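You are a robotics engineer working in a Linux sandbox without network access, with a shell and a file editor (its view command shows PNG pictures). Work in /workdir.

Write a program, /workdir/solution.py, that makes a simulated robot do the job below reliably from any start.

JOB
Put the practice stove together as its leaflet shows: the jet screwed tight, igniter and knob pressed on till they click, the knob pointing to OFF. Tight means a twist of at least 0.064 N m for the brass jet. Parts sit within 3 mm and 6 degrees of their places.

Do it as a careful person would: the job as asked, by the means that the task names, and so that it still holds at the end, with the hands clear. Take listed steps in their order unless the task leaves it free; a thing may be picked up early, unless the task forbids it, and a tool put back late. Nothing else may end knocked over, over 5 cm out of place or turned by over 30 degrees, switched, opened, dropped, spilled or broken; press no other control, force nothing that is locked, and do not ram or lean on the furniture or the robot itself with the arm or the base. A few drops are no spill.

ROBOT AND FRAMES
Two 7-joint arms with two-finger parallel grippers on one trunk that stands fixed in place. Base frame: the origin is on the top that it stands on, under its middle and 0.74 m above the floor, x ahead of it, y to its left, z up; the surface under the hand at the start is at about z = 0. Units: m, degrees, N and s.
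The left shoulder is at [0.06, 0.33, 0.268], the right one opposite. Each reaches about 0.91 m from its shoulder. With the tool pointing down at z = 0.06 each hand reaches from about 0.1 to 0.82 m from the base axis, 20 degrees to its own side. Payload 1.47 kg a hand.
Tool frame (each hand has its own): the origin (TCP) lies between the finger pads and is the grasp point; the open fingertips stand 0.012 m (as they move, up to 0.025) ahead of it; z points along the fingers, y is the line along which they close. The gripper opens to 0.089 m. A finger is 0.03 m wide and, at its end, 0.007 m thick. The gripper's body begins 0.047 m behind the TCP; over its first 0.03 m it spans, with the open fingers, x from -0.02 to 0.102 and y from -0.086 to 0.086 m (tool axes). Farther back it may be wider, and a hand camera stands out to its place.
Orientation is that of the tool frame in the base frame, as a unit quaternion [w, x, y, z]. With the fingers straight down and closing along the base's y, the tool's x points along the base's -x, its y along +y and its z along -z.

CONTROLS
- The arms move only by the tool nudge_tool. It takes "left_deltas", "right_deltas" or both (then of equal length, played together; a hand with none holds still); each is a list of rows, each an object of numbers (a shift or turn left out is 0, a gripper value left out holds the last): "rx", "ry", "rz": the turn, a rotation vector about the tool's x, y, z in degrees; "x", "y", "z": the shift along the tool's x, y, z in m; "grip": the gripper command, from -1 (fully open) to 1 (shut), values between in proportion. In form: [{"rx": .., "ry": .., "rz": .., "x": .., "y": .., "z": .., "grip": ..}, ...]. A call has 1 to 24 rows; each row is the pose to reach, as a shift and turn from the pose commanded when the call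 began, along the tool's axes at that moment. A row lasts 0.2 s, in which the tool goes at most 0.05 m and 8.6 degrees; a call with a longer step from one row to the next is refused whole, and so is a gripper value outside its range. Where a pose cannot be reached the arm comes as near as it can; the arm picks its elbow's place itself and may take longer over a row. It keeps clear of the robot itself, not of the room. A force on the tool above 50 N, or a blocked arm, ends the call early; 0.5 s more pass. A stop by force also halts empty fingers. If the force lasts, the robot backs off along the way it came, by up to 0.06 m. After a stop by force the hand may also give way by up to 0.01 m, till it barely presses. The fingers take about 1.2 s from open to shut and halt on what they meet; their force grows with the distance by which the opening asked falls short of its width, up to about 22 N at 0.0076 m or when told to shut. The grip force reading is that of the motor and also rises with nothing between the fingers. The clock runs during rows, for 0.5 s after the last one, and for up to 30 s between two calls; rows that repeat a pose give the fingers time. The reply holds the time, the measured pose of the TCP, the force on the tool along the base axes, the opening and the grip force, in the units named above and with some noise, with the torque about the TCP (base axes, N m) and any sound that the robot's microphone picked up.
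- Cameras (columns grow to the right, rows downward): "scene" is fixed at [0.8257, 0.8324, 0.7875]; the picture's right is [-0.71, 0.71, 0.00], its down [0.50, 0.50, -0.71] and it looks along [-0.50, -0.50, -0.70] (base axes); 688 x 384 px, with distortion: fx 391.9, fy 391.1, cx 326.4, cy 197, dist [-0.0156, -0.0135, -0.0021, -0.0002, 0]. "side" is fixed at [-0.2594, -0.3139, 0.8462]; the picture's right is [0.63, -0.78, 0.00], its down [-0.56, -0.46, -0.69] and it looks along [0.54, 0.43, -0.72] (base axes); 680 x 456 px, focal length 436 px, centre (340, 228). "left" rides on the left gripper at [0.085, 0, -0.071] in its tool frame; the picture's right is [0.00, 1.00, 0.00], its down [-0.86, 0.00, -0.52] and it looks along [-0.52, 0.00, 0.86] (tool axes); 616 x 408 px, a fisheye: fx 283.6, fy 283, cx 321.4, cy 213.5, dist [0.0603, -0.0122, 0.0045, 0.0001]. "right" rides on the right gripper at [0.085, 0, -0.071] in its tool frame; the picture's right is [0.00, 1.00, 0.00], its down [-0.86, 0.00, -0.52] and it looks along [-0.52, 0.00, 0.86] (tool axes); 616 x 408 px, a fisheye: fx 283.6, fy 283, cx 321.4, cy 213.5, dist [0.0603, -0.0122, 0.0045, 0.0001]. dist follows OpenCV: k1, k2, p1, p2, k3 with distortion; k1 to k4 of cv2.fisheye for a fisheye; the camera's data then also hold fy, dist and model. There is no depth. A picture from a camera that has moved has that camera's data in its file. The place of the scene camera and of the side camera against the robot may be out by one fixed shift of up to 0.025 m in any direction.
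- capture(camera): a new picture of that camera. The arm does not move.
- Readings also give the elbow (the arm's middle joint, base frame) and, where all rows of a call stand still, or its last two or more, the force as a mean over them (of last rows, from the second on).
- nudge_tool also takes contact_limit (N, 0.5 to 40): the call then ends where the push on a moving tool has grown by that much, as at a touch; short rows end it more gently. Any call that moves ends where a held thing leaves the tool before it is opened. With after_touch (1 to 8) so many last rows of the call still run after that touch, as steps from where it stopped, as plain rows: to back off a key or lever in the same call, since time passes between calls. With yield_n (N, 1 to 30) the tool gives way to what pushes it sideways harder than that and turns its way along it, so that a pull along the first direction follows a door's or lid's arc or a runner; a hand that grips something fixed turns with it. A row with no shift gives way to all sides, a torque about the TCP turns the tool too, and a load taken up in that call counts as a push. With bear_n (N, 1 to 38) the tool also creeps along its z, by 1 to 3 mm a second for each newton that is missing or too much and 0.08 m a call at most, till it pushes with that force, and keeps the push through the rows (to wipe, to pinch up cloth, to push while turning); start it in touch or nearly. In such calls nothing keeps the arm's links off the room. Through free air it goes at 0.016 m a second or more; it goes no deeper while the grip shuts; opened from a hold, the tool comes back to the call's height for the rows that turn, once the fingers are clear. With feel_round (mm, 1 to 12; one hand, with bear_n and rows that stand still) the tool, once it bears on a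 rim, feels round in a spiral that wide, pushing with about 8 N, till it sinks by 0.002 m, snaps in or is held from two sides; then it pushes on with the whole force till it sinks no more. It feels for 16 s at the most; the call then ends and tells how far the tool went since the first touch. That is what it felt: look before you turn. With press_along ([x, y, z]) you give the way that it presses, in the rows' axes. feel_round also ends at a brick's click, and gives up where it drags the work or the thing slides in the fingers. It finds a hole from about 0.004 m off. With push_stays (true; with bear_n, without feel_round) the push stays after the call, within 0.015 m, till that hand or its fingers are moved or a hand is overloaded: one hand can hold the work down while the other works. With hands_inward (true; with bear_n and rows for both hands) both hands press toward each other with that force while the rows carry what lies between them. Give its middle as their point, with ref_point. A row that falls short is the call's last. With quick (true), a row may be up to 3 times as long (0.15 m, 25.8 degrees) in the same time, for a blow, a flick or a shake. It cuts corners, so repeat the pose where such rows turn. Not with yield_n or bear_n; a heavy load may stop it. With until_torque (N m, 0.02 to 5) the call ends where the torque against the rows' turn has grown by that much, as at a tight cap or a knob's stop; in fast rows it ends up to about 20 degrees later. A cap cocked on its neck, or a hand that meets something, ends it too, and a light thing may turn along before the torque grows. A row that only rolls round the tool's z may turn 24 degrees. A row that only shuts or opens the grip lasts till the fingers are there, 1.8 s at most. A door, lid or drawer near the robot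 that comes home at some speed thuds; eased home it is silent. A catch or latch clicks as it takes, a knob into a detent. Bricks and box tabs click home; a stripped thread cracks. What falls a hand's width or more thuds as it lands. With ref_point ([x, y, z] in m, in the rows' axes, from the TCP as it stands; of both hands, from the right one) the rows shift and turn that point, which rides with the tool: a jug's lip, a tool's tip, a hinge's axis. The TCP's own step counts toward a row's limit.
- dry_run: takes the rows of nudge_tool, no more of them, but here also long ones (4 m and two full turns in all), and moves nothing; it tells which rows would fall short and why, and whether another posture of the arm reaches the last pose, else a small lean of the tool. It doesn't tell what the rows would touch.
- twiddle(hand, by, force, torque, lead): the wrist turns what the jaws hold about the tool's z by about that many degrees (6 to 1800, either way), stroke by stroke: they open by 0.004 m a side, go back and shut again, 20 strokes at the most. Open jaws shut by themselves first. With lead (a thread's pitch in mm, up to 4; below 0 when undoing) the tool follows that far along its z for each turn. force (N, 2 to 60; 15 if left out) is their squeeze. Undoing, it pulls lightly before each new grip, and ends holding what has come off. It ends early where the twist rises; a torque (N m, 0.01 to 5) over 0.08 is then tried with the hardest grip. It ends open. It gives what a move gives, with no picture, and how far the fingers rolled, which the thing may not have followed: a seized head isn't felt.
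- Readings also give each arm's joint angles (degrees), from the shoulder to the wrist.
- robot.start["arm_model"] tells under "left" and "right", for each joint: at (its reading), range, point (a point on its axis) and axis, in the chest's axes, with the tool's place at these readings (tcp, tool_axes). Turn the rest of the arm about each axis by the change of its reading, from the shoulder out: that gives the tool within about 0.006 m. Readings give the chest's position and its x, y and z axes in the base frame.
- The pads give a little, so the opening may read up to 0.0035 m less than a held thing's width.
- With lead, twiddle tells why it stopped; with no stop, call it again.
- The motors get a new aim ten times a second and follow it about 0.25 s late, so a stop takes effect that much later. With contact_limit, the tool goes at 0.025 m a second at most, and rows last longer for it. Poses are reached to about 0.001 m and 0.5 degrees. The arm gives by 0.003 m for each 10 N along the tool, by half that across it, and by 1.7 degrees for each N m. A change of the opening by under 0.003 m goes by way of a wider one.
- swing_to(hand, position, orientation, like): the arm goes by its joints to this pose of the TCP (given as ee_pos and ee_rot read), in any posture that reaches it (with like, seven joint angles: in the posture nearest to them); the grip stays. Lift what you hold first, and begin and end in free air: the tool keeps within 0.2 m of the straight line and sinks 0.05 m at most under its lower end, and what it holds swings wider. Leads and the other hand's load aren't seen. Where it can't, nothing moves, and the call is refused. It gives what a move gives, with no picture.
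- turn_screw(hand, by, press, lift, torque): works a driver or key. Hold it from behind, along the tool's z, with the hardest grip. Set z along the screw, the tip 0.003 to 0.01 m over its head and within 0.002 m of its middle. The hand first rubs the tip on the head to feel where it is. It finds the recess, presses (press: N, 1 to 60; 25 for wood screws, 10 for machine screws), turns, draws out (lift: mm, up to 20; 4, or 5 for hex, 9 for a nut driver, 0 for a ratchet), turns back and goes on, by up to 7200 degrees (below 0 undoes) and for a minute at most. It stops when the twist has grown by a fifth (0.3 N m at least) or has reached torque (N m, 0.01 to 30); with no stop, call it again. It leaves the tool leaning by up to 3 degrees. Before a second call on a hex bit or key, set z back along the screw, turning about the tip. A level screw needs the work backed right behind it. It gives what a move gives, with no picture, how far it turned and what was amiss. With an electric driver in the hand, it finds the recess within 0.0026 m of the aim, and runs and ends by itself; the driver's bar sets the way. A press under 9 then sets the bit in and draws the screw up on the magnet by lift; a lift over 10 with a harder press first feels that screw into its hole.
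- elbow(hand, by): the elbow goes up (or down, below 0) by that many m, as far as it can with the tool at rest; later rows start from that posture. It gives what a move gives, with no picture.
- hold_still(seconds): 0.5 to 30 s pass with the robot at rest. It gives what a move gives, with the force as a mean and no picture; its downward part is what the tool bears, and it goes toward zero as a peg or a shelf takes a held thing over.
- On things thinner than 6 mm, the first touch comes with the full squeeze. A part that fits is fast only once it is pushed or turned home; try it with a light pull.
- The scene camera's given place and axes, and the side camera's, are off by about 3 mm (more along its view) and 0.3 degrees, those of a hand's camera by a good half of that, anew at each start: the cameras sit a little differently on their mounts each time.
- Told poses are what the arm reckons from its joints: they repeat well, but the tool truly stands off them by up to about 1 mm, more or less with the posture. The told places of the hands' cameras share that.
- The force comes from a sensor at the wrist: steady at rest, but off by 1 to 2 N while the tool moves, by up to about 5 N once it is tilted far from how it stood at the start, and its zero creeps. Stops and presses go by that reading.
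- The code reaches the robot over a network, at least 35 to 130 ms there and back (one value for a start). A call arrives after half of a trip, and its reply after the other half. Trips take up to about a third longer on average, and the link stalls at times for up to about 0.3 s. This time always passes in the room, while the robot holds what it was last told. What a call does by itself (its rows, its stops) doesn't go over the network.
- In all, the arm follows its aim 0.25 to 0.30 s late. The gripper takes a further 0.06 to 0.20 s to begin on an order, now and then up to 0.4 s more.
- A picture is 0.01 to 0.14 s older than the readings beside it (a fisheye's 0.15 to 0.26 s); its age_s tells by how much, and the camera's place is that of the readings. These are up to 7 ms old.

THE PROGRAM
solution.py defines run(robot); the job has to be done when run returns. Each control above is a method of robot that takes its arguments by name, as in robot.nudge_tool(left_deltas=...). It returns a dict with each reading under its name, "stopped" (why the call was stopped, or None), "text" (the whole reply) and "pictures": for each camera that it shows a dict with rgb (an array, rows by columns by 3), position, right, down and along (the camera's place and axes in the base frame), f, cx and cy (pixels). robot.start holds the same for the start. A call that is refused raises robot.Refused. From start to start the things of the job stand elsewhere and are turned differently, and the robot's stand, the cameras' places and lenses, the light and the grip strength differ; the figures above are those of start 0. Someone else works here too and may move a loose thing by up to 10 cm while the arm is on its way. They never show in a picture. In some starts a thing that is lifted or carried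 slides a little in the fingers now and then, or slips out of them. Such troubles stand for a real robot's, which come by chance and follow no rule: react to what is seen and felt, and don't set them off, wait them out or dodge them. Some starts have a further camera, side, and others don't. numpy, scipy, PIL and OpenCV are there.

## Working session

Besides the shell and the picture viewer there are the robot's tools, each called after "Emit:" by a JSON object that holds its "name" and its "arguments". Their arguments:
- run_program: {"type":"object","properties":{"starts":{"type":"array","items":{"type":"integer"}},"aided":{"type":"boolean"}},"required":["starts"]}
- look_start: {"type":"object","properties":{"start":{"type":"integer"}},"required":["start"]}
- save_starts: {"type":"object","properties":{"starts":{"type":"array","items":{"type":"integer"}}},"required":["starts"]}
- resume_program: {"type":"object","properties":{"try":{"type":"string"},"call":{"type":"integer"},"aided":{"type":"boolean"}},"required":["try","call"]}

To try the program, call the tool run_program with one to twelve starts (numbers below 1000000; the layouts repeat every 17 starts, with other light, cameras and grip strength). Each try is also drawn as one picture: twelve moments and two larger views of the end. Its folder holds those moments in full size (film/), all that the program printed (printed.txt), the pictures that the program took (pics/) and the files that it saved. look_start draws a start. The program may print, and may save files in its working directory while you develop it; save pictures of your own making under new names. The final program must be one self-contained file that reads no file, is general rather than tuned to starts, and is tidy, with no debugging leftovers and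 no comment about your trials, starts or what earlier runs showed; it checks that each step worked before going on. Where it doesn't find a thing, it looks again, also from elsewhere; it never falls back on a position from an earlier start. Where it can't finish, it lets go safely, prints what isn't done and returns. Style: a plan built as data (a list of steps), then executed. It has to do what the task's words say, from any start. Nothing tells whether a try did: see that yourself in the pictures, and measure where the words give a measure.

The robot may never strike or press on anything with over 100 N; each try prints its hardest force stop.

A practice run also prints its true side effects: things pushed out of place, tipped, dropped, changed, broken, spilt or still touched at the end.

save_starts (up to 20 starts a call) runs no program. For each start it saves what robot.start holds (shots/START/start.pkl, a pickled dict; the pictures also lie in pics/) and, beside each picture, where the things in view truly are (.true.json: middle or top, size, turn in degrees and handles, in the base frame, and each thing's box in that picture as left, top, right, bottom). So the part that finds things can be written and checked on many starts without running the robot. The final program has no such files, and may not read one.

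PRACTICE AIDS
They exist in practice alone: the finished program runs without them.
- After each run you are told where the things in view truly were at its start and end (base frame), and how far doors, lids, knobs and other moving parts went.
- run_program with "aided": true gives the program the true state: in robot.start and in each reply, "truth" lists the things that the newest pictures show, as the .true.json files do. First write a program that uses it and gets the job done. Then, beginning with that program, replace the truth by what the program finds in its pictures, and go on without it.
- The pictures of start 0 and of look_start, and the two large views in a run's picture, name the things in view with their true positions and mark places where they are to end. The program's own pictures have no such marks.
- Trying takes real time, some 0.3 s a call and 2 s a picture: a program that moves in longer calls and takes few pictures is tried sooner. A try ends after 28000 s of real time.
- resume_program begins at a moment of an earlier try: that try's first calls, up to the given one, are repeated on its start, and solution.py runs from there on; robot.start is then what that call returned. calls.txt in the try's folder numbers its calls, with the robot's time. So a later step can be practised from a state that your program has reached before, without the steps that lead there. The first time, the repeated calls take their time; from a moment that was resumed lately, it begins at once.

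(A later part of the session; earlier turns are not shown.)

```bash
cd /workdir; cat src/40_motion.py
```

```text
# ---------------------------------------------------------------- moving the arms

SELF_MARGIN = 0.018
JOINT_WEIGHTS = np.array([1, 1.5, 1, 1, 0.7, 0.7, 0.2])
NO_BALLS = np.zeros((0, 4))
LOWER_ARM = np.flatnonzero(ARM_BALLS[:, 0] <= 2)
FIRST_MOVING = np.flatnonzero(ARM_BALLS[:, 0] >= 2)[0]
FIRST_OUTER = np.flatnonzero(ARM_BALLS[:, 0] >= 5)[0]


class Trouble(Exception):
    """Something went wrong that another attempt may mend."""


class Refusal(Trouble):
    """The robot does not take a call."""


class Dropped(Trouble):
    """The held part has left the fingers."""


class Missing(Trouble):
    """The part is not where it was seen."""


def shortest_way(nodes, tolls, passable):
    """The cheapest chain of passable steps from the first posture to the second."""
    lengths = (norm((nodes[:, None] - nodes) * JOINT_WEIGHTS, axis=2) + 4) * (tolls[:, None] + tolls)
    checked = set()
    while True:
        distance, before = dijkstra(lengths, indices=0, return_predecessors=True)
        if not np.isfinite(distance[1]):
            return None
        path = [1]
        while path[0] != 0:
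            path.insert(0, before[path[0]])
        for a, b in set(zip(path, path[1:])) - checked:
            checked.add((a, b))
            if not passable(nodes[a], nodes[b]):
                lengths[a, b] = lengths[b, a] = np.inf
        if np.isfinite(lengths[path[:-1], path[1:]]).all():
            return list(nodes[path[1:]])


def grow_together(ends, limits, passable):
    """Grows random trees of postures from both ends; returns the branches on which they meet."""
    chance, trees = np.random.default_rng(0), [[[end]] for end in ends]

    def extend(tree, aim, strides):
        branch = tree[np.argmin(norm((np.array([each[-1] for each in tree]) - aim) * JOINT_WEIGHTS, axis=1))]
        for _ in range(strides):
            node = branch[-1] + (aim - branch[-1]) * min(1, 15 / (norm((aim - branch[-1]) * JOINT_WEIGHTS) + 1e-9))
            if np.allclose(branch[-1], aim) or not passable(branch[-1], node):
                break
            branch = branch + [node]
            tree.append(branch)
        return branch

    for _ in range(500):
        trees.sort(key=len)
        middle = ends[0] + chance.uniform() * (ends[1] - ends[0])
        first = extend(trees[0], np.clip(middle + chance.normal(0, 45, 7), *limits.T), 3)
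        second = extend(trees[1], first[-1], 40)
        if np.allclose(first[-1], second[-1]):
            return np.array(first + second[:-1])
    return np.zeros((0, 7))


class Rig:
    """The robot, its newest readings and the things that its arms must keep clear of."""

    def __init__(self, robot):
        self.robot = robot
        self.now = dict(robot.start)
        self.solids, self.heard = {}, ""
        self.arms = [Arm(self, "left"), Arm(self, "right")]

    def call(self, control, **arguments):
        try:
            reply = getattr(self.robot, control)(**arguments)
        except self.robot.Refused as refusal:
            raise Refusal(f"{control} was refused: {refusal}") from refusal
        self.now.update(reply)
        self.heard += "".join(line for line in reply["text"].splitlines() if line.startswith("heard"))
        return reply

    def obstacles(self, without=()):
        return [solid for name, group in self.solids.items() if name not in without for solid in group]


class Arm:
    def __init__(self, rig, name):
        self.rig, self.name = rig, name
        self.chain = Chain(rig.robot.start, name)
        self.mount_error, self.calibrated, self.balance = np.eye(4), False, None
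        self.load, self.held_width = NO_BALLS, None
        self.side = np.sign(self.chain.shoulder[1])
        self.rest = np.array([-35.0, -35, 0, 135, 0, 80, -90])

    def reading(self, name):
        return np.array(self.rig.now[f"{self.name}_{name}"], float)

    @property
    def other(self):
        return next(arm for arm in self.rig.arms if arm is not self)

    @property
    def posture(self):
        return self.reading("joint angles")

    @property
    def opening(self):
        return float(np.clip(self.reading("opening"), 0, FULL_OPENING))

    @property
    def pose(self):
        return frame(self.reading("ee_pos"), Rotation.from_quat(np.roll(self.reading("ee_rot"), -1)).as_matrix())

    def tool_balls(self):
        return np.vstack([hand_balls(self.opening), self.load])

    def take(self, load):
        """Notes that the fingers now hold a load, given as balls in the tool frame, or nothing."""
        self.load, self.held_width = (NO_BALLS, None) if load is None else (load, self.opening)

    def clearance(self, postures, tool_balls, obstacles, other_posture=None):
        """For each posture, the least gap to the obstacles and, beyond the margin it keeps, to the robot itself."""
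        centres, radii = self.chain.balls(postures, tool_balls)
        others, other_radii = self.other.chain.balls(
            np.array([self.other.posture if other_posture is None else other_posture]), self.other.tool_balls())

        def between(first, first_radii, second, second_radii):
            squares = ((first ** 2).sum(-1)[:, :, None] + (second ** 2).sum(-1)[:, None]
                       - 2 * first @ second.transpose(0, 2, 1))
            return (np.sqrt(np.maximum(squares, 0)) - first_radii[:, None] - second_radii).min((1, 2))

        moving, moving_radii = centres[:, FIRST_MOVING:], radii[FIRST_MOVING:]
        own = [between(moving, moving_radii, others, other_radii),
               between(centres[:, FIRST_OUTER:], radii[FIRST_OUTER:], centres[:, LOWER_ARM], radii[LOWER_ARM]),
               *((solid.distance(moving) - moving_radii).min(1) for solid in TRUNK)]
        fingers = 0.03 * (moving_radii < 0.009)
        return np.min([3 * (np.min(own, axis=0) - SELF_MARGIN), (moving[..., 2] - moving_radii + fingers).min(1),
                       *((solid.distance(moving) - moving_radii).min(1) for solid in obstacles)], axis=0)

    def awkwardness(self, postures):
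        """Plain postures, with the elbow up and no joint near its limit, cost least."""
        near_limit = np.maximum(0, 1 - self.chain.play(postures) / 8) + np.maximum(0, np.abs(postures[:, 6]) - 135) / 25
        return (np.abs(postures[:, 2]) / 80 + np.abs(postures[:, 4]) / 120 + near_limit
                + np.maximum(0, 55 - postures[:, 3]) / 30)

    def options(self, poses, tool_balls, obstacles, back_off=0.0, wrist=None):
        """Clear postures for the poses, best first, as (cost, index of the pose, posture).

        With back_off, the way up from the pose must be clear as well; the posture is that of its upper end.
        With wrist, the sixth joint has to bend to that side."""
        centres = np.array([apply(pose, tool_balls[:, :3]) for pose in poses])
        gaps = np.min([solid.distance(centres) - tool_balls[:, 3] for solid in TRUNK + obstacles], axis=(0, 2))
        if gaps.max() < 0.002:
            return []
        postures, index = self.chain.postures_for(np.array(poses)[gaps >= 0.002])
        index = np.flatnonzero(gaps >= 0.002)[index]
        if wrist is not None:
            keep = postures[:, 5] * wrist > 0
            postures, index = postures[keep], index[keep]
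        gap, cost = np.full(len(index), np.inf), np.zeros(len(index))
        for rise in np.linspace(0, back_off, 1 + int(np.ceil(back_off / 0.04))):
            if not len(index):
                return []
            raised = np.array([moved(poses[number], rise * UP) for number in index])
            postures, good = self.chain.solve(raised, postures, rounds=6)
            gap = np.minimum(gap, self.clearance(postures, tool_balls, obstacles, self.other.rest))
            cost = np.maximum(cost, self.awkwardness(postures))
            good &= gap > 0.002
            postures, index, gap, cost = postures[good], index[good], gap[good], cost[good]
        cost += 2 * np.maximum(0, 1 - gap / 0.025) ** 2
        return [(cost[number], index[number], postures[number]) for number in np.argsort(cost)]

    def detours(self, start, goal):
        """Postures worth passing through: along the way at several heights, and round the shoulder higher up."""
        low, high = sorted(self.chain.pose(end)[2, 3] for end in (start, goal))
        poses, seeds = [], []
        for share, pull in [*itertools.product((0, 1), (0, -0.4)), *itertools.product((0.25, 0.5, 0.75), (0, 0.3))]:
            seed = start + share * (goal - start)
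            pose = self.chain.pose(seed)
            pose[:2, 3] += pull * (self.chain.shoulder[:2] - pose[:2, 3])
            for height in (low, high, high + 0.05, high + 0.12, high + 0.22):
                poses.append(frame((*pose[:2, 3], height), pose[:3, :3]))
                seeds.append(seed)
        raised, good = self.chain.solve(np.array(poses), seeds, rounds=12)
        ring = [(bearing, lean, 0, bend, 0, 180 - lean - bend, end[6]) if end[5] > 0 else
                (bearing, lean, 0, bend, 165 * np.sign(end[4]), lean + bend - 180, end[6])
                for bearing in np.linspace(start[0], goal[0], 3) for lean, bend in ((-45, 140), (-15, 110))
                for end in (start, goal)]
        return np.vstack([raised[good], ring])

    def route(self, start, goal, balls, obstacles, other_posture=None, low=False):
        """A short clear way by the joints to a posture, as a list of postures; None if none is found."""
        ends = np.array([start, goal])
        room = self.clearance(ends, balls, obstacles, other_posture) - 0.002

        def clear(postures):
            """Close to its ends the way may be as tight as these are."""
            away = norm(self.chain.points_at(postures)[:, None] - self.chain.points_at(ends), axis=2)
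            needed = np.minimum(margin, (room + slope * away).min(1))
            return self.clearance(postures, balls, obstacles, other_posture) >= needed

        def passable(first, second):
            return clear(np.linspace(first, second, 3 + int(np.abs(first - second).max() / 2.5))).all()

        nodes = self.detours(*ends)
        for margin, slope, sought in ((0.025, 0.15, False), (0.014, 0.08, False), (0.012, 0.05, True)):
            if sought:
                nodes = grow_together(ends, self.chain.limits + (6, -6), passable)
            between = np.vstack([ends, nodes[clear(nodes)]]) if len(nodes) else ends
            heights = self.chain.points_at(between)[:, 2] if low else np.ones(len(between))
            way = shortest_way(between, 0.05 + heights, passable)
            if way:
                return way
        return None

    def check(self, reply):
        if self.held_width is not None and ("left the tool" in (reply["stopped"] or "")
                                            or self.opening < min(0.5 * self.held_width, self.held_width - 0.001)):
            raise Dropped("the part slipped out of the fingers")
        return reply

    def travel(self, goal):
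        """Goes to a posture through free air; False if no way is found."""
        if np.abs(self.posture - goal).max() < 1.5 and apart(self.pose, self.chain.pose(goal)) < 0.001:
            return True
        way = self.route(self.posture, goal, self.tool_balls(), self.rig.obstacles(), low=len(self.load))
        if way is None:
            return False
        for node in way:
            start = self.posture
            stride = (15, 15, 15, 15, 30, 30, 60) if len(self.load) else (45, 45, 45, 45, 45, 45, 360)
            shares = list(np.linspace(0, 1, 2 + int((np.abs(node - start) / stride).max()))[1:])
            if start[5] * node[5] < 0:
                shares.append(start[5] / (start[5] - node[5]))
            for share in sorted(shares):
                posture = start + share * (node - start)
                pose = self.chain.pose(posture)
                try:
                    reply = self.rig.call("swing_to", hand=self.name, position=pose[:3, 3].tolist(),
                                          orientation=np.roll(Rotation.from_matrix(pose[:3, :3]).as_quat(), 1).tolist(),
                                          like=posture.tolist())
                except Refusal:
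                    return False
                if self.check(reply)["stopped"]:
                    raise Trouble(f"the {self.name} arm was stopped on its way: {reply['stopped']}")
        return True

    def park(self):
        if np.abs(self.posture - self.rest).max() > 5 and not self.travel(self.rest):
            raise Trouble(f"the {self.name} arm finds no way to its rest")

    def go_to_any(self, poses):
        """Goes to the handiest of the poses; returns it, or None."""
        self.other.park()
        wrist = None if self.held_width is None else self.posture[5]
        options = self.options(poses, self.tool_balls(), self.rig.obstacles(), wrist=wrist)
        options.sort(key=lambda option: option[0] + np.abs(option[2] - self.posture).max() / 150)
        for _, number, posture in options[:8]:
            if self.travel(posture):
                return poses[number]
        return None

    def rows_to(self, pose, step):
        change = inv(self.pose) @ pose
        change = np.r_[change[:3, 3], unspin(change[:3, :3])]
        count = int(np.ceil(max(norm(change[:3]) / step, norm(change[3:]) / 8, 0.01)))
        count = min(count, 24)
        return [dict(zip(("x", "y", "z", "rx", "ry", "rz"), (change * row / count).tolist()))
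                for row in range(1, count + 1)]

    def nudge(self, rows, **how):
        return self.check(self.rig.call("nudge_tool", **{f"{self.name}_deltas": rows}, **how))

    def move(self, pose, step=0.02, **how):
        """Moves the tool in a straight line; True if it met something."""
        return bool(self.nudge(self.rows_to(pose, step), **how)["stopped"])

    def settle(self, pose):
        """Moves to a pose nearby as exactly as the arm can."""
        for _ in range(3):
            self.move(pose)
            miss = inv(self.pose) @ pose
            if norm(miss[:3, 3]) < 0.00025 and norm(unspin(miss[:3, :3])) < 0.3:
                return
        if norm(miss[:3, 3]) > 0.002:
            raise Trouble(f"the {self.name} arm does not reach its aim")

    def set_opening(self, opening):
        if abs(self.opening - opening) > 0.001:
            self.nudge([{"grip": float(np.clip(1 - 2 * opening / FULL_OPENING, -1, 1))}])

    def look(self):
        self.rig.call("hold_still", seconds=0.5)
        return View(self.rig.call("capture", camera=self.name)["pictures"][self.name], self)
```

```bash
cd /workdir; cat src/50_things.py src/60_bench.py
```

```text
# ---------------------------------------------------------------- the things (shapes in mm)

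MM = 0.001


def turned(*profile, tone=None, **how):
    return Piece(MM * lathe(*profile, count=48), tone, **how)


def rim(radius, height, tone):
    return turned((radius, height), tone=tone, solid=False)


def slab(xs, ys, zs, tone=None, **how):
    return Piece(MM * box(xs, ys, zs), tone, **how)


def prism(corners, ys, tone=None, **how):
    """A flat piece with these (x, z) corners."""
    return Piece(MM * np.array([(x, y, z) for x, z in corners for y in ys], float), tone, **how)


def placed(pose, pieces):
    return [replace(piece, points=apply(pose, piece.points)) for piece in pieces]


def border(points, margin, height, count=20):
    """Even spots round the outline that the points have from above."""
    grown = (points[:, None, :2] + circle(margin, 0, count=16)[:, :2]).reshape(-1, 2)
    hull = cv2.convexHull(grown.astype(np.float32))[:, 0]
    hull = np.vstack([hull, hull[:1]])
    ends = np.r_[0, np.cumsum(norm(np.diff(hull, axis=0), axis=1))]
    along = np.linspace(0, ends[-1], count, endpoint=False)
    return np.c_[np.interp(along, ends, hull[:, 0]), np.interp(along, ends, hull[:, 1]), np.full(count, height)]


@dataclass
class Fixture:
    """A thing that stays where it is: the colours that spots on it show, its outlines, and the room it takes."""
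    name: str
    spots: list
    pieces: list
    blocks: list

    def solids(self, pose):
        return [Solid.block(pose @ place, *(MM * np.array(extent))) for place, extent in self.blocks]


# The stove's frame lies under the burner's middle; x runs from the spindle toward the OFF mark.
STOVE_HEIGHT = 0.07
STOVE_TOP = ((-112, 112), (-196, 112))
SOCKETS = [upright(yaw=45 + 90 * number) @ upright(0.112, z=STOVE_HEIGHT, yaw=180) for number in range(4)]
STOVE = Fixture(
    "stove",
    [("pale", MM * box((-100, -35, 35, 100), (-185, -120, -30, 30, 102), (70,))),
     ("black", np.array([apply(socket, (0, 0, 0.016)) for socket in SOCKETS])),
     ("not pale", border(MM * box(*STOVE_TOP, (0,)), 0.02, 0.05, 30))],
    [*(placed(socket, [slab((-14.35, 14.35), (-8.35, 8.35), (0, 23.4), "dark", lowest=0.074)])[0] for socket in SOCKETS),
     Piece(MM * np.array([(21.5, -150, 70), (29, -146, 70), (29, -154, 70)]), "red")],
    [(upright(), (*STOVE_TOP, (0, 70))), (upright(), ((-9, 9), (-224, -196), (20, 50))),
     *((socket, ((-14.4, 14.4), (-8.4, 8.4), (0, 23.4))) for socket in SOCKETS)])

# The leaflet's frame lies under the middle of its lower edge; it leans back along x.
LEAFLET_LEAN = frame(rotation=spin((0, 27, 0)))
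LEAFLET = Fixture(
    "leaflet",
    [("pale", apply(LEAFLET_LEAN, MM * box((0,), np.linspace(-200, 200, 6), (10, 100, 200, 288)))),
     ("not table", MM * np.r_[box((8,), np.linspace(-202, 202, 8), (0,)), box((70, 130, 185), (-202, 202), (0,))]),
     ("table", MM * box((-8,), np.linspace(-200, 200, 8), (0,))),
     ("table", MM * box((0, 30, 60), (-220, 220), (0,)))],
    placed(LEAFLET_LEAN, [slab((0,), (-210, 210), (0, 297), "light")]),
    [(LEAFLET_LEAN, ((0, 6), (-210, 210), (0, 297))), (upright(), ((0, 193), (-210, 210), (0, 4))),
     (upright(), ((100, 193), (-210, 210), (0, 200)))])

# The holder's x runs along the prongs' arms.
SLOTS = [frame((-0.025, y, 0.0078), spin((0, 2, 0))) for y in (-0.075, -0.025, 0.025, 0.075)]
HOLDER = Fixture(
    "prong holder",
    [("wood", MM * np.r_[box((0, 35), (-93, -50, 0, 50, 93), (8,)), box((-24,), (-93, -50, 0, 50, 93), (32,))]),
     ("not wood", border(MM * box((-45, 45), (-100, 100), (0,)), 0.012, 0.012))],
    [], [(upright(), ((-45, 45), (-100, 100), (0, 36)))])


@dataclass
class Hold:
    """The pads hold a part where it has this width: out from its axis by reach, with the fingertips at the
    height tips and the tool turned by one of the turns."""
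    width: float
    tips: float
    reach: float = 0.0
    turns: tuple = (0,)


@dataclass
class Grip:
    """The tool's pose in the frame of the part, and the part's width between the pads."""
    tool: np.ndarray
    width: float


@dataclass
class Part:
    """A loose part, in a frame at the middle of its foot.

    core holds points inside its material, bulk the drums (radius, height) and blocks that it fills, and bore the
    radius of its hole. It looks the same after a turn by symmetry degrees (0 if it is round). The first of its
    holds serves to mount it, the last to fetch it out of a tight place."""
    colour: str
    pieces: list
    core: np.ndarray
    bulk: list
    holds: list
    bore: float = 0.0
    symmetry: int = 0
    marks: list = field(default_factory=list)

    @property
    def corners(self):
        return np.vstack([piece.points for piece in self.pieces])

    @property
    def size(self):
        return self.corners.max(0)

    @property
    def alike(self):
        return [upright(yaw=yaw) for yaw in range(0, 360, self.symmetry or 30)]

    def spots(self, rest, ground):
        """The colours that show on and round the part as it rests."""
        corners = apply(rest, self.corners)
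        height = np.ptp(corners[:, 2])
        margin = min(0.004 + 0.25 * height, 0.013)
        around = border(corners, margin, apply(rest, self.core)[:, 2].mean())
        if self.bore and abs(rest[2, 2]) > 0.9:
            around = np.r_[around, apply(rest, circle(self.bore - margin, height / 2, count=8))]
        return [(self.colour, apply(rest, self.core)), (ground, around),
                *((colour, apply(rest, points)) for colour, points in self.marks if rest[2, 2] > 0.9)]

    def solids(self, pose):
        return [(Solid.drum if len(each) == 2 else Solid.block)(pose, *(MM * np.array(each))) for each in self.bulk]

    def balls(self, tool):
        """Balls round the part in the frame of the tool that holds it."""
        points = np.unique(np.round(np.r_[self.corners, self.core] / 0.012) * 0.012, axis=0)
        return np.c_[apply(inv(tool), points), np.full(len(points), 0.009)]

    def grips(self, hold, pitch=0.0):
        """A leaning tool holds the part near the pads' lower corner."""
        aside = 0.0 if self.bore else np.clip(pitch / 15, -1, 1) * 0.008
        tips = hold.tips + (FINGER_HALF_WIDTH - abs(aside)) * abs(np.sin(np.radians(pitch)))
        return [Grip(alike @ tool_pose((hold.reach, 0, tips), turn, pitch) @ frame((aside, 0, -fingertip(hold.width))),
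                     hold.width) for alike in self.alike for turn in hold.turns]


ANY_TURN = tuple(range(0, 360, 15))
IGNITER = Part("white", [turned((6.5, 0), (6.5, 11.4), (3.3, 27.9), tone="any"), turned((1, 27), (1, 34))],
               MM * lathe((3, 6), (2, 14), (0, 22), count=4), [(6.5, 34)],
               [Hold(0.013, 0.005), Hold(0.013, 0.005, turns=(0, 15))])
JET = Part("brass",
           [Piece(MM * np.r_[apply(upright(yaw=30), lathe((8, 0), (8, 10.6), count=6)), lathe((3.1, 16))], "any"),
            rim(3.1, 16, "light")],
           MM * lathe((4, 4), (3, 10), count=6), [(8, 16)],
           [Hold(0.014, 0.003, turns=(90,)), Hold(0.015, 0.003, turns=(0, 15, 30, 45))], symmetry=60)
DRIP_RING = Part("not table",
                 [rim(88.5, 13.2, "any"), rim(86.3, 13.2, "dark"), rim(65.8, 3.1, "dark"), turned((86, 0), solid=False)],
                 MM * lathe((72, 5), (83, 10), count=16), [(88.5, 13.2)], [Hold(0.003, 0.006, 0.087, (90, -90))],
                 bore=0.066)
CUP = Part("grey",
           [turned((43.7, 0), (43.7, 23.6)), rim(43.7, 23.6, "any"), rim(36.3, 23.6, "any"), rim(13.9, 35.5, "any"),
            rim(9.5, 35.5, "dark"), slab((40, 57.6), (8.3, 11.7), (0, 11.8), "any"),
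            slab((40, 57.6), (-11.7, -8.3), (0, 11.8), "any")],
           MM * np.r_[lathe((40, 22), (25, 12), count=12), box((48, 52, 56), (-10, 10), (11,))],
           [(43.7, 23.6), (14, 35.5), ((40, 57.6), (-12, 12), (0, 12))],
           [Hold(0.0275, 0.018, turns=ANY_TURN[::2]), Hold(0.0275, 0.018, turns=ANY_TURN)], symmetry=360)
FLAME_RING = Part("brass", [rim(45.8, 17.2, "any"), rim(30.2, 17.2, "any"), turned((35, 0), (45.8, 6), solid=False)],
                  MM * lathe((34, 13), (42, 13), count=12), [(45.8, 17.2)], [Hold(0.019, 0.009, 0.0365, (90, -90))],
                  bore=0.03)
COVER = Part("black",
             [turned((48.2, 5.8), (48.2, 9.5), tone="any"), rim(25.2, 9.7, "any"), turned((29, 0), solid=False)],
             MM * lathe((30, 8), (44, 8), count=12), [(48.2, 9.7)], [Hold(0.028, 0.005, 0.034, (90, -90))], bore=0.025)
CROWN = Part("brass", [turned((19.8, 0), (19.8, 22), tone="any"), rim(19.8, 22, "any"), rim(12.2, 22, "any")],
             MM * lathe((16, 12), (16, 19), count=10), [(19.8, 22)], [Hold(0.04, 0.014), Hold(0.04, 0.012, turns=(0, 15))])
CAP = Part("black", [turned((21.5, 5.7), (21.5, 10.5), (10, 13), tone="dark"), turned((11, 0), solid=False)],
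           MM * lathe((8, 8), (17, 8), count=10), [(21.5, 13)], [Hold(0.043, 0.004), Hold(0.043, 0.004, turns=(0, 15))])
PRONG = Part("black",
             [prism([(-10, 0), (10, 0), (10, 71.7), (-4, 71.7), (-10, 65)], (-5, 5), "dark"),
              prism([(0, 49.2), (72.4, 65.3), (72.4, 71.7), (0, 71.7)], (-5, 5), "dark")],
             MM * np.r_[box((-5, 5), (0,), (38, 51, 64)), box(np.linspace(16, 70, 6), (0,), (68,))],
             [((-10, 10), (-5, 5), (0, 71.7)), ((0, 72.4), (-5, 5), (49, 71.7))],
             [Hold(0.01, 0.054, 0.008, (0, 180))], symmetry=360)
KNOB = Part("red",
            [turned((18.9, 0), (18.9, 7.9), tone="red"),
             prism([(-17.7, 6), (17.7, 6), (17.7, 24.4), (15.5, 26.9), (-15.5, 26.9), (-17.7, 24.4)], (-5.9, 5.9), "red"),
             slab((2.7, 15.9), (-1.7, 1.7), (26.9,), "light", solid=False)],
            MM * np.r_[circle(14, 5, count=10), box((-14, -7), (-3, 3), (24,))], [(18.9, 26.9)],
            [Hold(0.013, 0.013, turns=(0, 180)), Hold(0.0378, 0.002, turns=ANY_TURN)], symmetry=360,
            marks=[("lightest", MM * box((6, 10, 14), (0,), (27,)))])

# ---------------------------------------------------------------- keeping track of the things

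TABLE_MIDDLE, TABLE_HALF = (0.3, 0.05), (0.6, 0.85)
# Where each hand's camera looks straight down from: x, y toward the hand's own side, height.
FIRST_LOOKOUTS = [(0.2, 0.52, 0.42), (0.5, 0.42, 0.46), (0.46, 0.12, 0.46), (0.2, 0.1, 0.42)]
OTHER_LOOKOUTS = [(0.02, 0.6, 0.34), (0.33, 0.62, 0.34), (0.58, 0.5, 0.42), (0.35, 0.3, 0.34), (0.42, 0.0, 0.42),
                  (0.14, 0.05, 0.34)]


class Bench:
    """Where the things are, as far as the hands' cameras have shown."""

    def __init__(self, rig, steps):
        self.rig, self.steps = rig, steps
        self.poses, self.seated, self.table = {}, [], None

    @property
    def stove(self):
        return self.poses[STOVE.name]

    def note(self, name, shape, pose):
        self.poses[name], self.rig.solids[name] = pose, shape.solids(pose)
        if shape is STOVE:
            for step in self.seated:
                self.note(step.name, step.part, pose @ step.seat)

    def forget(self, name):
        self.rig.solids.pop(name, None)
        return self.poses.pop(name, None)

    def fixtures(self):
        return [solid for thing in (STOVE, LEAFLET, HOLDER) for solid in self.rig.solids.get(thing.name, [])]

    def look_over(self, lookouts):
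        views = []
        for arm in self.rig.arms:
            arm.set_opening(FULL_OPENING)
            for x, y, height in lookouts:
                if arm.go_to_any([camera_aimed(np.array([x, y * arm.side, 0]), height, yaw, 31)
                                  for yaw in range(0, 360, 30)]) is not None:
                    views.append(arm.look())
        return views

    def look_round(self, arm, target, distance, count):
        """Views of a point from several sides."""
        views, first = [], yaw_of(arm.pose) + 180
        arm.set_opening(FULL_OPENING)
        for side in (0, 120, -120)[:count]:
            for slack, farther in ((15, 0), (45, 0.06), (90, 0.14)):
                if arm.go_to_any([camera_aimed(target, distance + farther, first + side + turn, pitch)
                                  for turn in (0, -slack, slack) for pitch in (0, farther * 200)]) is not None:
                    views.append(arm.look())
                    break
        return views

    def survey(self):
        """Finds the fixtures, sets both hands' cameras by the stove, and finds the parts."""
        self.rig.solids["unknown"] = [Solid.block(upright(), (0.25, 1), (-1, 1), (0, 0.27))]
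        self.rig.call("nudge_tool", **{f"{arm.name}_deltas": arm.rows_to(moved(arm.pose, 0.05 * UP), 0.02)
                                       for arm in self.rig.arms})
        views = self.look_over(FIRST_LOOKOUTS)
        for fixture in (STOVE, LEAFLET, HOLDER):
            if not self.find_fixture(fixture, views):
                views += self.look_over(OTHER_LOOKOUTS)
                if not self.find_fixture(fixture, views):
                    raise Trouble(f"the {fixture.name} is not to be seen")
        self.forget("unknown")
        self.rig.solids["unknown"] = [Solid.block(self.poses[HOLDER.name], (-0.04, 0.055), (-0.09, 0.09), (0, 0.08))]
        for arm in reversed(self.rig.arms):
            self.calibrate(arm)
        self.find_fixture(LEAFLET, views)
        hidden = [view.covered(self.rig.obstacles()) for view in views]
        self.forget("unknown")
        self.table = Overhead(views, hidden, TABLE_MIDDLE, TABLE_HALF, 0.003)
        for step in sorted(self.steps, key=lambda step: -step.part.size[0]):
            if step.slot is not None:
                self.note(step.name, step.part, self.poses[HOLDER.name] @ step.slot)
                continue
            score, pose = self.table.best(step.part.spots(upright(), "table"), range(0, step.part.symmetry or 1, 15),
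                                          self.free(self.table, 0.01))
            if score > 0.45:
                self.note(step.name, step.part, pose)

    def free(self, overhead, height, margin=0.004, without=()):
        """The cells where no known thing stands."""
        return np.min([solid.distance(overhead.grid + height * UP)
                       for solid in TRUNK + self.rig.obstacles(without)], axis=0) > margin

    def find_fixture(self, fixture, views):
        before = self.forget(fixture.name)
        hidden = [view.covered(self.fixtures()) for view in views]
        score, pose = Overhead(views, hidden, TABLE_MIDDLE, TABLE_HALF, 0.006).best(fixture.spots, range(0, 360, 3))
        seen = score > 0.45
        if fixture.pieces:
            found = fit(views, fixture.pieces, pose, (0.005, 0.005, 0, 0, 0, 2), 6, hidden)
            pose, seen = found.pose, score > 0.15 and found.support > 0.25
        if seen or before is not None:
            self.note(fixture.name, fixture, pose if seen else before)
        return seen

    def calibrate(self, arm):
        """Measures how the camera sits on the hand, from views of the stove with the hand turned."""
        views = self.look_round(arm, apply(self.stove, (0, 0, STOVE_HEIGHT)), 0.24, 3)
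        views += self.look_round(arm, apply(self.stove, (0, 0, STOVE_HEIGHT)), 0.17, 1)
        change, support, _ = solve_outlines(
            views, STOVE.pieces,
            lambda change: [inv(view.told @ nudged(change[6:])) @ self.stove @ nudged(change) for view in views],
            (0.004, 0.004, 0, 0.1, 0.1, 2, 0.002, 0.002, 0.002, 0.2, 0.2, 0.2), 10)
        if support < 0.6:
            raise Trouble(f"the {arm.name} camera does not show the stove where it should be")
        arm.mount_error, arm.calibrated = nudged(change[6:]), True
        self.note(STOVE.name, STOVE, self.stove @ upright(*change[:2], yaw=change[5]))

    def sight_stove(self, views, held=lambda view: False):
        prongs = [solid for step in self.seated if step.part is PRONG for solid in self.rig.solids[step.name]]
        found = fit(views, STOVE.pieces, self.stove, (0.0007, 0.0007, 0, 0, 0, 0.2), 5,
                    [view.covered(prongs, STOVE_HEIGHT + 0.023) | held(view) for view in views])
        if found.support > 0.8 and found.count > 60:
            self.note(STOVE.name, STOVE, found.pose)

    def outlines(self, step, pose):
        """The part's pieces, without what a slot or a socket hides."""
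        if step.part is PRONG and tilt_of(pose) < 20:
            return [replace(piece, lowest=0.029) for piece in step.part.pieces]
        return step.part.pieces

    def hidden(self, view, step):
        """The pixels in which something may stand in front of the part."""
        pose = self.poses[step.name]
        return view.covered(self.fixtures(), apply(pose, step.part.core)[:, 2].min())

    def sight(self, step, view):
        """Notes the part's exact place from a close view; False if it isn't about where it was."""
        part, pose = step.part, self.poses[step.name]
        rest = inv(upright(*pose[:3, 3], yaw_of(pose))) @ pose
        overhead = Overhead([view], [self.hidden(view, step)], pose[:2, 3], np.full(2, part.size[0] + 0.04), 0.001)
        turns = np.arange(-9, 10, 3) if part is PRONG else np.arange(0, part.symmetry or 1, 6)
        score, place = overhead.best(part.spots(rest, "not black" if part is PRONG else "table"), yaw_of(pose) + turns,
                                     norm(overhead.grid[..., :2] - pose[:2, 3], axis=-1) < 0.018, pose[2, 3])
        if score > 0.5:
            self.note(step.name, part, place @ rest)
        return self.refine(step, view, (0, 20, 40) if part is JET else (0,))

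    def refine(self, step, view, turns=(0,)):
        """Lays the part's outlines on a close view; False if the view shows that it isn't there."""
        part, pose, hidden = step.part, self.poses[step.name], self.hidden(view, step)
        spread = (0.002, 0.002, 0, 0, 0, 6 if part.symmetry else 0)
        found = max((fit([view], self.outlines(step, pose), pose @ upright(yaw=turn), spread, 6, [hidden])
                     for turn in turns), key=lambda found: found.support)
        if found.support > 0.5 and found.count > 20:
            self.note(step.name, part, found.pose)
        return not view.lacks(part.colour, apply(self.poses[step.name], part.core), hidden)

    def find(self, step, views, middle, half):
        """Searches the views for a part; True if it is found."""
        part = step.part
        overhead = Overhead(views, [view.covered(self.fixtures()) for view in views], middle, half, 0.003)
        score, pose = overhead.best(part.spots(upright(), "table"), range(0, part.symmetry or 1, 15),
                                    self.free(overhead, 0.01))
        if score > 0.45:
            self.note(step.name, part, pose)
        return score > 0.45

    def search(self, step, near=None):
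        """Looks for a part round the place where it was last, then over the whole table."""
        self.forget(step.name)
        if near is not None:
            arm = min(self.rig.arms, key=lambda arm: norm(arm.pose[:3, 3] - near))
            if self.find(step, self.look_round(arm, near * (1, 1, 0), 0.32, 3), near[:2], (0.25, 0.25)):
                return
        for lookouts in (OTHER_LOOKOUTS, FIRST_LOOKOUTS):
            if self.find(step, self.look_over(lookouts), TABLE_MIDDLE, TABLE_HALF):
                return
        raise Trouble("it is not to be seen")

    def clear_spots(self, step, near):
        """Free places on the table that one of the hands reaches with ease, the nearest first."""
        radius = step.part.size[0]
        room = ndimage.distance_transform_edt(self.table.layer("table", 0) > 0.5) * self.table.cell
        good = (room > radius + 0.02) & self.free(self.table, 0.02, radius + 0.06, [step.name])
        spots = self.table.grid[::10, ::10][good[::10, ::10]]
        reach = np.min([norm(spots[:, :2] - arm.chain.shoulder[:2], axis=1) for arm in self.rig.arms], axis=0)
        spots = spots[(reach > 0.24) & (reach < 0.5) & (spots[:, 0] > 0.1)]
        chosen = []
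        for spot in spots[np.argsort(norm(spots - near, axis=1))]:
            if len(chosen) < 6 and all(norm(spot - other) > 0.07 for other in chosen):
                chosen.append(spot)
        return chosen
```

```bash
cd /workdir; cat src/70_work.py src/90_plan.py; cat dev/x_debug.py dev/build.sh
```

```text
# ---------------------------------------------------------------- handling the parts

HOVER = 0.06
SPARE_OPENING = 0.014
JET_TORQUE = 0.12


@dataclass
class Errand:
    """An arm hovers in a posture, takes a part with a grip, and brings it by the posture end to a goal."""
    arm: Arm
    grip: np.ndarray
    width: float
    posture: np.ndarray
    end: np.ndarray
    goal: np.ndarray
    to_seat: bool


class Worker:
    def __init__(self, rig, bench):
        self.rig, self.bench = rig, bench
        self.latest, self.tried = None, []

    def drawback(self, arm, posture, part_pose):
        """A posture counts as worse if it is far off, has been tried in vain, or hides the part from the camera."""
        eye = (arm.chain.pose(posture) @ CAMERA_MOUNT)[:3, 3]
        sight = np.linspace(eye, part_pose[:3, 3] + 0.005 * UP, 30)
        blocked = any(solid.distance(sight).min() < 0.01 for solid in self.rig.solids[STOVE.name][:1])
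        return (np.abs(posture - arm.posture).max() / 300 + 0.7 * (blocked and part_pose[2, 3] < STOVE_HEIGHT / 2)
                + 1.5 * sum(other is arm and np.abs(posture - earlier).max() < 40 for other, earlier in self.tried))

    def errands(self, step, pose, grips, goals_for, to_seat):
        """Ways to take the part at this pose with one of the grips and bring it to one of that grip's goals.

        The handiest come first."""
        balls, found = hand_balls(grips[0].width + SPARE_OPENING), []
        burner = [each.name for each in self.bench.seated if norm(each.seat[:2, 3]) < 0.001]
        obstacles = self.rig.obstacles([step.name, *burner])
        for arm in self.rig.arms:
            picks = arm.options([pose @ grip.tool for grip in grips], balls, obstacles, HOVER)
            picks = [(cost + self.drawback(arm, posture, pose), number, posture) for cost, number, posture in picks]
            weighed = set()
            for cost, number, posture in sorted(picks, key=lambda pick: pick[0]):
                if (number, posture[5] > 0) in weighed or len(weighed) > 7:
                    continue
                weighed.add((number, posture[5] > 0))
                grip = grips[number]
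                goals = goals_for(grip.tool)
                ends = arm.options([goal @ grip.tool for goal in goals], balls, obstacles, step.entry + 0.035, posture[5])
                found += [(cost + more + np.abs(end - posture).max() / 300,
                           Errand(arm, grip.tool, grip.width, posture, end, goals[goal], to_seat))
                          for more, goal, end in ends]
        return [errand for _, errand in sorted(found, key=lambda each: each[0])]

    def first_passable(self, step, errands, leads_on=lambda goal: True):
        """The first of the errands for which the hand finds its way with the part."""
        failed = []
        for errand in errands:
            if len(failed) < 4 and not any(errand.posture is posture for posture in failed) and leads_on(errand.goal):
                balls = np.vstack([hand_balls(errand.width), step.part.balls(errand.grip)])
                if errand.arm.route(errand.posture, errand.end, balls, self.rig.obstacles([step.name]),
                                    errand.arm.other.rest):
                    return errand
                failed.append(errand.posture)
        return None

    def seats(self, step, grip):
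        """The poses that the part may have on the stove; a ring is held clear of the igniter and the sockets."""
        seat = self.bench.stove @ step.seat
        if step.part.bore:
            return [seat @ upright(yaw=bearing - np.degrees(np.arctan2(grip[1, 3], grip[0, 3])))
                    for bearing in (90, 180, 270)]
        return [seat @ alike for alike in step.part.alike]

    def to_seat(self, step, pose):
        return self.errands(step, pose, step.part.grips(step.part.holds[0]), lambda grip: self.seats(step, grip), True)

    def plan(self, step):
        """An errand to the stove or, where no grip serves both ends, to a better place on the table."""
        part, pose = step.part, self.bench.poses[step.name]
        errand = self.first_passable(step, self.to_seat(step, pose))
        if errand:
            return errand
        goals = [upright(*spot, yaw) for spot in self.bench.clear_spots(step, pose[:3, 3]) for yaw in range(0, 360, 60)]
        serves = {}

        def leads_on(goal):
            if id(goal) not in serves:
                serves[id(goal)] = bool(self.to_seat(step, goal))
            return serves[id(goal)]

        for pitches, hold in itertools.product(((0,), (-8, 8, -15, 15), (-22, 22, -30, 30), (38, 45)), part.holds):
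            grips = [grip for pitch in pitches for grip in part.grips(hold, pitch)]
            errand = goals and self.first_passable(step, self.errands(step, pose, grips, lambda _: goals, False), leads_on)
            if errand:
                return errand
        raise Trouble("neither hand can get at it")

    def hover(self, step):
        errand = self.latest = self.plan(step)
        errand.arm.other.park()
        errand.arm.set_opening(errand.width + SPARE_OPENING)
        if not errand.arm.travel(errand.posture):
            raise Trouble("the hand finds no way to it")
        return errand

    def pick(self, step):
        """Takes the part and lifts it; returns the errand, with the grip as it came out."""
        bench, part = self.bench, step.part
        if not bench.sight(step, self.hover(step).arm.look()):
            raise Missing("it is not where it was")
        errand = self.hover(step)
        arm = errand.arm
        arm.move(moved(bench.poses[step.name] @ errand.grip, HOVER * UP))
        arm.move(bench.poses[step.name] @ errand.grip, 0.005, contact_limit=4)
        if not bench.refine(step, arm.look()):
            raise Missing("it is not where it was")
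        pose = bench.poses[step.name]
        short = arm.pose[2, 3] - (pose @ errand.grip)[2, 3]
        if short > 0.004:
            raise Trouble("the fingers met something on their way down")
        arm.move(moved(pose @ errand.grip, max(short, 0) * UP))
        arm.nudge([{"grip": 1}])
        if not max(errand.width - 0.004, 0.001) < arm.opening < errand.width + 0.004:
            raise Missing("the fingers did not close on it")
        errand.grip = inv(pose) @ arm.pose
        if not part.bore:
            errand.grip = errand.grip @ frame((0, apply(inv(arm.pose) @ pose, part.core.mean(0))[1], 0))
        bench.forget(step.name)
        arm.take(part.balls(errand.grip))
        arm.move(moved(arm.pose, HOVER * UP), 0.01)
        self.measure_grip(step, errand, arm.look())
        return errand

    def measure_grip(self, step, errand, view):
        """Finds how the part now sits between the pads."""
        pads = frame((0, 0, fingertip(errand.width) - 0.005))
        pieces = placed(inv(errand.grip @ pads), step.part.pieces)
        loose = 1 if step.part.bore else 0.3
        spread = (0.0015, 0.0005, 0.0015, 2 * loose, 2.5, 3 if step.part is CUP else loose)
        found = max((fit([view], pieces, view.tool @ pads, spread, reach) for reach in (4, 9)),
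                    key=lambda found: found.support)
        if found.support > 0.4:
            errand.grip = errand.grip @ pads @ inv(found.pose) @ view.tool
            errand.arm.load = step.part.balls(errand.grip)
        return found.support > 0.4

    def bring(self, step, errand):
        """Carries the part over its goal and lines it up there."""
        arm, over = errand.arm, moved(errand.goal @ errand.grip, (step.entry + 0.035) * UP)
        if not arm.travel(errand.end) and arm.go_to_any([over]) is None:
            raise Trouble("the hand finds no way with it")
        view = arm.look()
        self.measure_grip(step, errand, view)
        if errand.to_seat:
            in_stove = inv(self.bench.stove) @ errand.goal
            self.bench.sight_stove([view], lambda view: view.fill([step.part.corners], view.tool @ inv(errand.grip), 3))
            errand.goal = self.bench.stove @ in_stove
        arm.settle(moved(errand.goal @ errand.grip, (step.entry + 0.008) * UP))

    def insert(self, step, errand):
        """Lowers the part into its seat, feeling round for it where it lands on a rim."""
        arm, seated = errand.arm, errand.goal @ errand.grip
        arm.move(moved(seated, step.lowest * UP), 0.0025, contact_limit=3)
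        if arm.pose[2, 3] - seated[2, 3] > step.entered:
            arm.nudge([{}] * 2, bear_n=step.force, feel_round=5, press_along=(-arm.pose[2, :3]).tolist())
        if arm.pose[2, 3] - seated[2, 3] > step.entered or apart(arm.pose, seated) > 0.006:
            return False
        if not step.fasten and apart(arm.pose, seated) > 0.0007:
            arm.move(frame((*seated[:2, 3], arm.pose[2, 3] + 0.0005), seated[:3, :3]), 0.001, contact_limit=2)
        return True

    def let_go(self, step, arm):
        opening = arm.opening + (0.006 if step.part.bore else 0.01)
        arm.take(None)
        arm.set_opening(opening)
        arm.move(moved(arm.pose, HOVER * UP), 0.01)

    def set_down(self, step, errand):
        arm = errand.arm
        arm.move(moved(errand.goal @ errand.grip, -0.002 * UP), 0.0025, contact_limit=3)
        self.bench.note(step.name, step.part, errand.goal)
        self.let_go(step, arm)

    def mount(self, step, errand):
        arm = errand.arm
        for _ in range(3):
            if self.insert(step, errand):
                break
            arm.move(moved(arm.pose, (step.entry + 0.02) * UP), 0.005)
            self.bring(step, errand)
        else:
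            raise Trouble("it does not go into its seat")
        if step.fasten:
            step.fasten(arm)
        self.bench.note(step.name, step.part, self.bench.stove @ step.seat)
        self.let_go(step, arm)
        self.inspect(step, arm)
        self.bench.seated.append(step)

    def inspect(self, step, arm):
        """Measures from two sides how the part sits."""
        bench, part = self.bench, step.part
        views = bench.look_round(arm, apply(bench.stove @ step.seat, part.core.mean(0)), 0.17, 2)
        bench.sight_stove(views)
        seat = bench.stove @ step.seat
        tilt = 0 if step.fasten else 3
        spread = (0.002, 0.002, 0.002, tilt, tilt, 3 if part.symmetry else 0)
        pieces = [rim(21.5, 10.6, "light")] if part is CAP else bench.outlines(step, seat)
        found = max((fit(views, pieces, seat @ upright(yaw=turn), spread, 6)
                     for turn in ((0, 20, 40) if part is JET else (0,))), key=lambda found: found.support)
        off = inv(seat) @ found.pose
        shift = apply(off, part.core.mean(0)) - part.core.mean(0)
        print(f"{step.name}: {1000 * norm(shift):.1f} mm and {tilt_of(off):.1f} degrees from its place", shift * 1000, yaw_of(off), found.support)

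    def perform(self, step):
        near, self.tried = None, []
        for _ in range(8):
            try:
                self.latest = None
                if step.name not in self.bench.poses:
                    self.bench.search(step, near)
                errand = self.pick(step)
                self.bring(step, errand)
                if errand.to_seat:
                    return self.mount(step, errand)
                self.set_down(step, errand)
            except Trouble as trouble:
                print(f"{step.name}: {trouble}")
                if self.latest:
                    self.tried.append((self.latest.arm, self.latest.posture))
                near = self.recover(step, trouble)
        raise Trouble(f"the {step.name} could not be put in place")

    def recover(self, step, trouble):
        """Gets the hands free and clear; returns where to look for the part if it is lost."""
        near = None
        for arm in self.rig.arms:
            if arm.held_width is not None:
                near = arm.pose[:3, 3]
                if not isinstance(trouble, Dropped):
                    raise trouble
                arm.take(None)
            if arm.pose[2, 3] < 0.2:
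                arm.set_opening(max(arm.opening, step.part.holds[0].width + SPARE_OPENING))
                arm.move(moved(arm.pose, HOVER * UP), 0.01)
        if isinstance(trouble, Missing):
            near = self.bench.forget(step.name)[:3, 3]
        return near


def press_till_click(arm):
    for force in (10, 14, 18):
        if "snap" not in arm.rig.heard:
            arm.nudge([{}] * 5, bear_n=force)
    if "snap" not in arm.rig.heard:
        raise Trouble("it does not click")


def screw_tight(arm):
    arm.take(None)
    for _ in range(4):
        reply = arm.rig.call("twiddle", hand=arm.name, by=720, lead=1.25, torque=JET_TORQUE)
        if "torque asked for" in (reply["stopped"] or ""):
            return
    raise Trouble("it does not come tight")


# ---------------------------------------------------------------- the plan

@dataclass(eq=False)
class Step:
    """A part and its seat in the stove's frame.

    It comes straight down from the height entry over the seat, no farther than lowest, and counts as gone in
    below entered. force is the push while it feels for its seat; slot is its place in the prong holder."""
    name: str
    part: Part
    seat: np.ndarray
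    entry: float
    entered: float = 0.003
    lowest: float = -0.004
    force: float = 5.0
    fasten: object = None
    slot: np.ndarray = None


def on_stove(height, x=0.0, y=0.0):
    return upright(x, y, STOVE_HEIGHT + height)


PLAN = [
    Step("igniter", IGNITER, on_stove(0, x=0.053), entry=0.012, entered=0.004, force=8, fasten=press_till_click),
    Step("jet", JET, on_stove(0), entry=0.009, entered=0.0055, fasten=screw_tight),
    Step("drip ring", DRIP_RING, on_stove(0), entry=0.034, entered=0.002),
    Step("burner cup", CUP, on_stove(0), entry=0.034),
    Step("flame ring", FLAME_RING, on_stove(0.018), entry=0.018),
    Step("flame ring cover", COVER, on_stove(0.030), entry=0.008, lowest=0.0015),
    Step("crown", CROWN, on_stove(0.029), entry=0.012, lowest=-0.001),
    Step("crown cap", CAP, on_stove(0.045), entry=0.008),
    *(Step(f"pan prong {number + 1}", PRONG, socket, entry=0.024, slot=slot)
      for number, (socket, slot) in enumerate(zip(SOCKETS, SLOTS))),
    Step("knob", KNOB, on_stove(0.002, y=-0.15), entry=0.013, entered=0.005, force=8, fasten=press_till_click),
]


def run(robot):
    rig = Rig(robot)
    bench = Bench(rig, PLAN)
    worker = Worker(rig, bench)
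    try:
        bench.survey()
        for step in PLAN:
            rig.heard = ""
            worker.perform(step)
    except Trouble as trouble:
        print(f"Giving up: {trouble}")
    for arm in rig.arms:
        arm.park()
    left = [step.name for step in PLAN if step not in bench.seated]
    print(f"Not done: {', '.join(left)}" if left else "The stove is put together.")


# ---- debugging hooks (development only)
import pickle, time, traceback, builtins, sys
np.set_printoptions(precision=1, suppress=True, linewidth=200)
LOG = open('log.txt', 'a')
STATE = dict(n=0, calls=0, rig=None, tag='survey', t0=time.time())
def log(*a):
    builtins.print(f"[{STATE['calls']} {STATE['rig'].now['clock']:.0f}s]" if STATE['rig'] else '', *a, file=LOG, flush=True)
def print(*a):
    log('PRINT', *a)
    if not any('from its place' in str(x) for x in a): builtins.print(*a)
_call = Rig.call
def call(self, control, **kw):
    STATE['rig'] = self
    try: r = _call(self, control, **kw)
    except Refusal as e:
        log('REFUSED', control, str(e)[:200], np.array(kw.get('like', 0)).round(0)); raise
    STATE['calls'] += 1
    extra = [l[:90] for l in r['text'].split('\n') if l.startswith(('heard', 'fingers rolled', 'the right tool went', 'the left tool went'))]
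    if r.get('stopped') or extra: log('   ', control, {k: v for k, v in kw.items() if k in ('contact_limit', 'bear_n', 'feel_round')}, (r.get('stopped') or '')[:130], extra)
    if control == 'capture': STATE['pic'] = r['pictures'][kw['camera']]
    return r
Rig.call = call
_look = Arm.look
def look(self):
    v = _look(self); STATE['n'] += 1
    v.tag = f"{STATE['n']:03d}_{STATE['tag']}_{sys._getframe(1).f_code.co_name}".replace(' ', '-')
    pic = dict(STATE['pic']); pic['rgb'] = cv2.imencode('.png', np.ascontiguousarray(pic['rgb']))[1]
    pickle.dump(dict(pic=pic, r={k: x for k, x in self.rig.now.items() if k != 'pictures'}, arm=self.name, mount=self.mount_error, cal=self.calibrated, balance=self.balance,
                     poses=dict(STATE['bench'].poses), call=STATE['calls']), open(v.tag + '.pkl', 'wb'))
    return v
Arm.look = look
TN = {'igniter': 'spark igniter', 'jet': 'brass jet', 'flame ring': 'brass flame ring', 'crown': 'brass crown', 'knob': 'stove knob'}
def true_of(step, near):
    n = TN.get(step.name, step.name.rstrip(' 1234'))
    c = [t for t in STATE['rig'].now.get('truth') or [] if t['name'] == n]
    if not c: return None
    return min(c, key=lambda t: norm(np.array(t['centre']) - near))
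def versus(step, pose):
    mid = (step.part.corners.min(0) + step.part.corners.max(0)) / 2
    t = true_of(step, apply(pose, mid))
    if t is None: return ''
    return f"| truth-est {(np.array(t['centre']) - apply(pose, mid)) @ pose[:3, :3] * 1000} tilt {t['tilt']} vs {tilt_of(pose):.1f}"
_fit = fit
def fit(views, *a, **k):
    f = _fit(views, *a, **k); STATE['fits'] = STATE.get('fits', [])[-5:] + [f]; return f
def wrap_method(cls, name, after):
    old = getattr(cls, name)
    def new(self, *a, **k):
        STATE['fits'] = []; t = time.time()
        r = old(self, *a, **k)
        after(self, r, *a, **k)
        if time.time() - t > 15 and name in ('plan', 'route'): log('slow', name, '%.0f' % (time.time() - t))
        return r
    setattr(cls, name, new)
def sups(): return [f'{f.support:.2f}/{f.count}' for f in STATE['fits']]
wrap_method(Bench, 'refine', lambda s, r, step, view, *a: log(' refine', view.tag, r, sups(), s.poses[step.name][:3, 3] * 1000, versus(step, s.poses[step.name])))
wrap_method(Bench, 'find_fixture', lambda s, r, f, v: log('fixture', f.name, r, sups(), s.poses.get(f.name, np.eye(4))[:2, 3] * 1000))
wrap_method(Bench, 'calibrate', lambda s, r, arm: log('calibrated', arm.name, arm.mount_error[:3, 3] * 1000, s.stove[:2, 3] * 1000, '%.2f' % yaw_of(s.stove)))
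wrap_method(Bench, 'sight_stove', lambda s, r, *a: log(' stove', sups(), s.stove[:2, 3] * 1000, '%.2f' % yaw_of(s.stove)))
wrap_method(Bench, 'find', lambda s, r, step, *a, **k: log(' find', r, s.poses[step.name][:3, 3] * 1000 if r else '', versus(step, s.poses[step.name]) if r else ''))
wrap_method(Worker, 'plan', lambda s, r, step: log(' plan', r.arm.name, 'seat' if r.to_seat else f'spot {r.goal[:2, 3] * 1000}', 'from', s.bench.poses[step.name][:3, 3] * 1000, 'q', r.posture.round(0), 'lean %.0f' % (180 - tilt_of(r.grip))))
wrap_method(Arm, 'route', lambda s, r, a, goal, *x, **k: r is None and log('   no route', s.name, a.round(0), goal.round(0)))
_mg = Worker.measure_grip
def measure_grip(self, step, errand, view):
    STATE['fits'] = []; g0 = errand.grip; r = _mg(self, step, errand, view); d = inv(errand.grip) @ g0
    log(' grip', view.tag, sups(), 'open %.1f' % (errand.arm.opening * 1000), 'moved in tool', (inv(errand.grip)[:3, 3] - inv(g0)[:3, 3]) * 1000, unspin(d[:3, :3]), versus(step, view.tool @ inv(errand.grip))); return r
Worker.measure_grip = measure_grip
wrap_method(Worker, 'insert', lambda s, r, step, e: log(' insert', r, (inv(e.goal) @ e.arm.pose @ inv(e.grip))[:3, 3] * 1000))
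wrap_method(Worker, 'inspect', lambda s, r, step, arm: log(' inspected', sups(), versus(step, s.bench.stove @ step.seat)))
_perform = Worker.perform
def perform(self, step):
    STATE['tag'] = step.name; log('=====', step.name, 'real %.0f' % (time.time() - STATE['t0']))
    if not globals().get('GO_ON'): return _perform(self, step)
    try: _perform(self, step)
    except Trouble as e:
        print('SKIPPED', step.name, e)
        if any(a.held_width is not None for a in self.rig.arms): raise
_find = Bench.find
def find(self, step, *a, **k):
    n = TN.get(step.name, step.name.rstrip(' 1234'))
    log('  TRUTH', [(t['centre'], t['size'], t['tilt'], t['yaw']) for t in self.rig.now.get('truth') or [] if t['name'] == n])
    return _find(self, step, *a, **k)
Bench.find = find
_check = Arm.check
def check(self, reply):
    try: return _check(self, reply)
    except Dropped:
        log('  DROP at', self.pose[:3, 3] * 1000, 'open %.1f' % (self.opening * 1000), reply['text'][:300].replace('\n', ' / ')); raise
Arm.check = check
Worker.perform = perform
_init = Bench.__init__
def init(self, *a):
    _init(self, *a); STATE['bench'] = self
Bench.__init__ = init
_run = run
def run(robot):
    pickle.dump({k: v for k, v in dict(robot.start).items() if k != 'pictures'}, open('start.pkl', 'wb'))
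    try: _run(robot)
    except Exception:
        log(traceback.format_exc()); builtins.print('CRASH', traceback.format_exc()[-600:])
    log('end, real %.0f' % (time.time() - STATE['t0']))
#!/bin/bash
# usage: build.sh extra files...
cd /workdir; cat src/[0-9]*.py "$@" > solution.py; python3 -c "import ast;ast.parse(open('/workdir/solution.py').read())"
```

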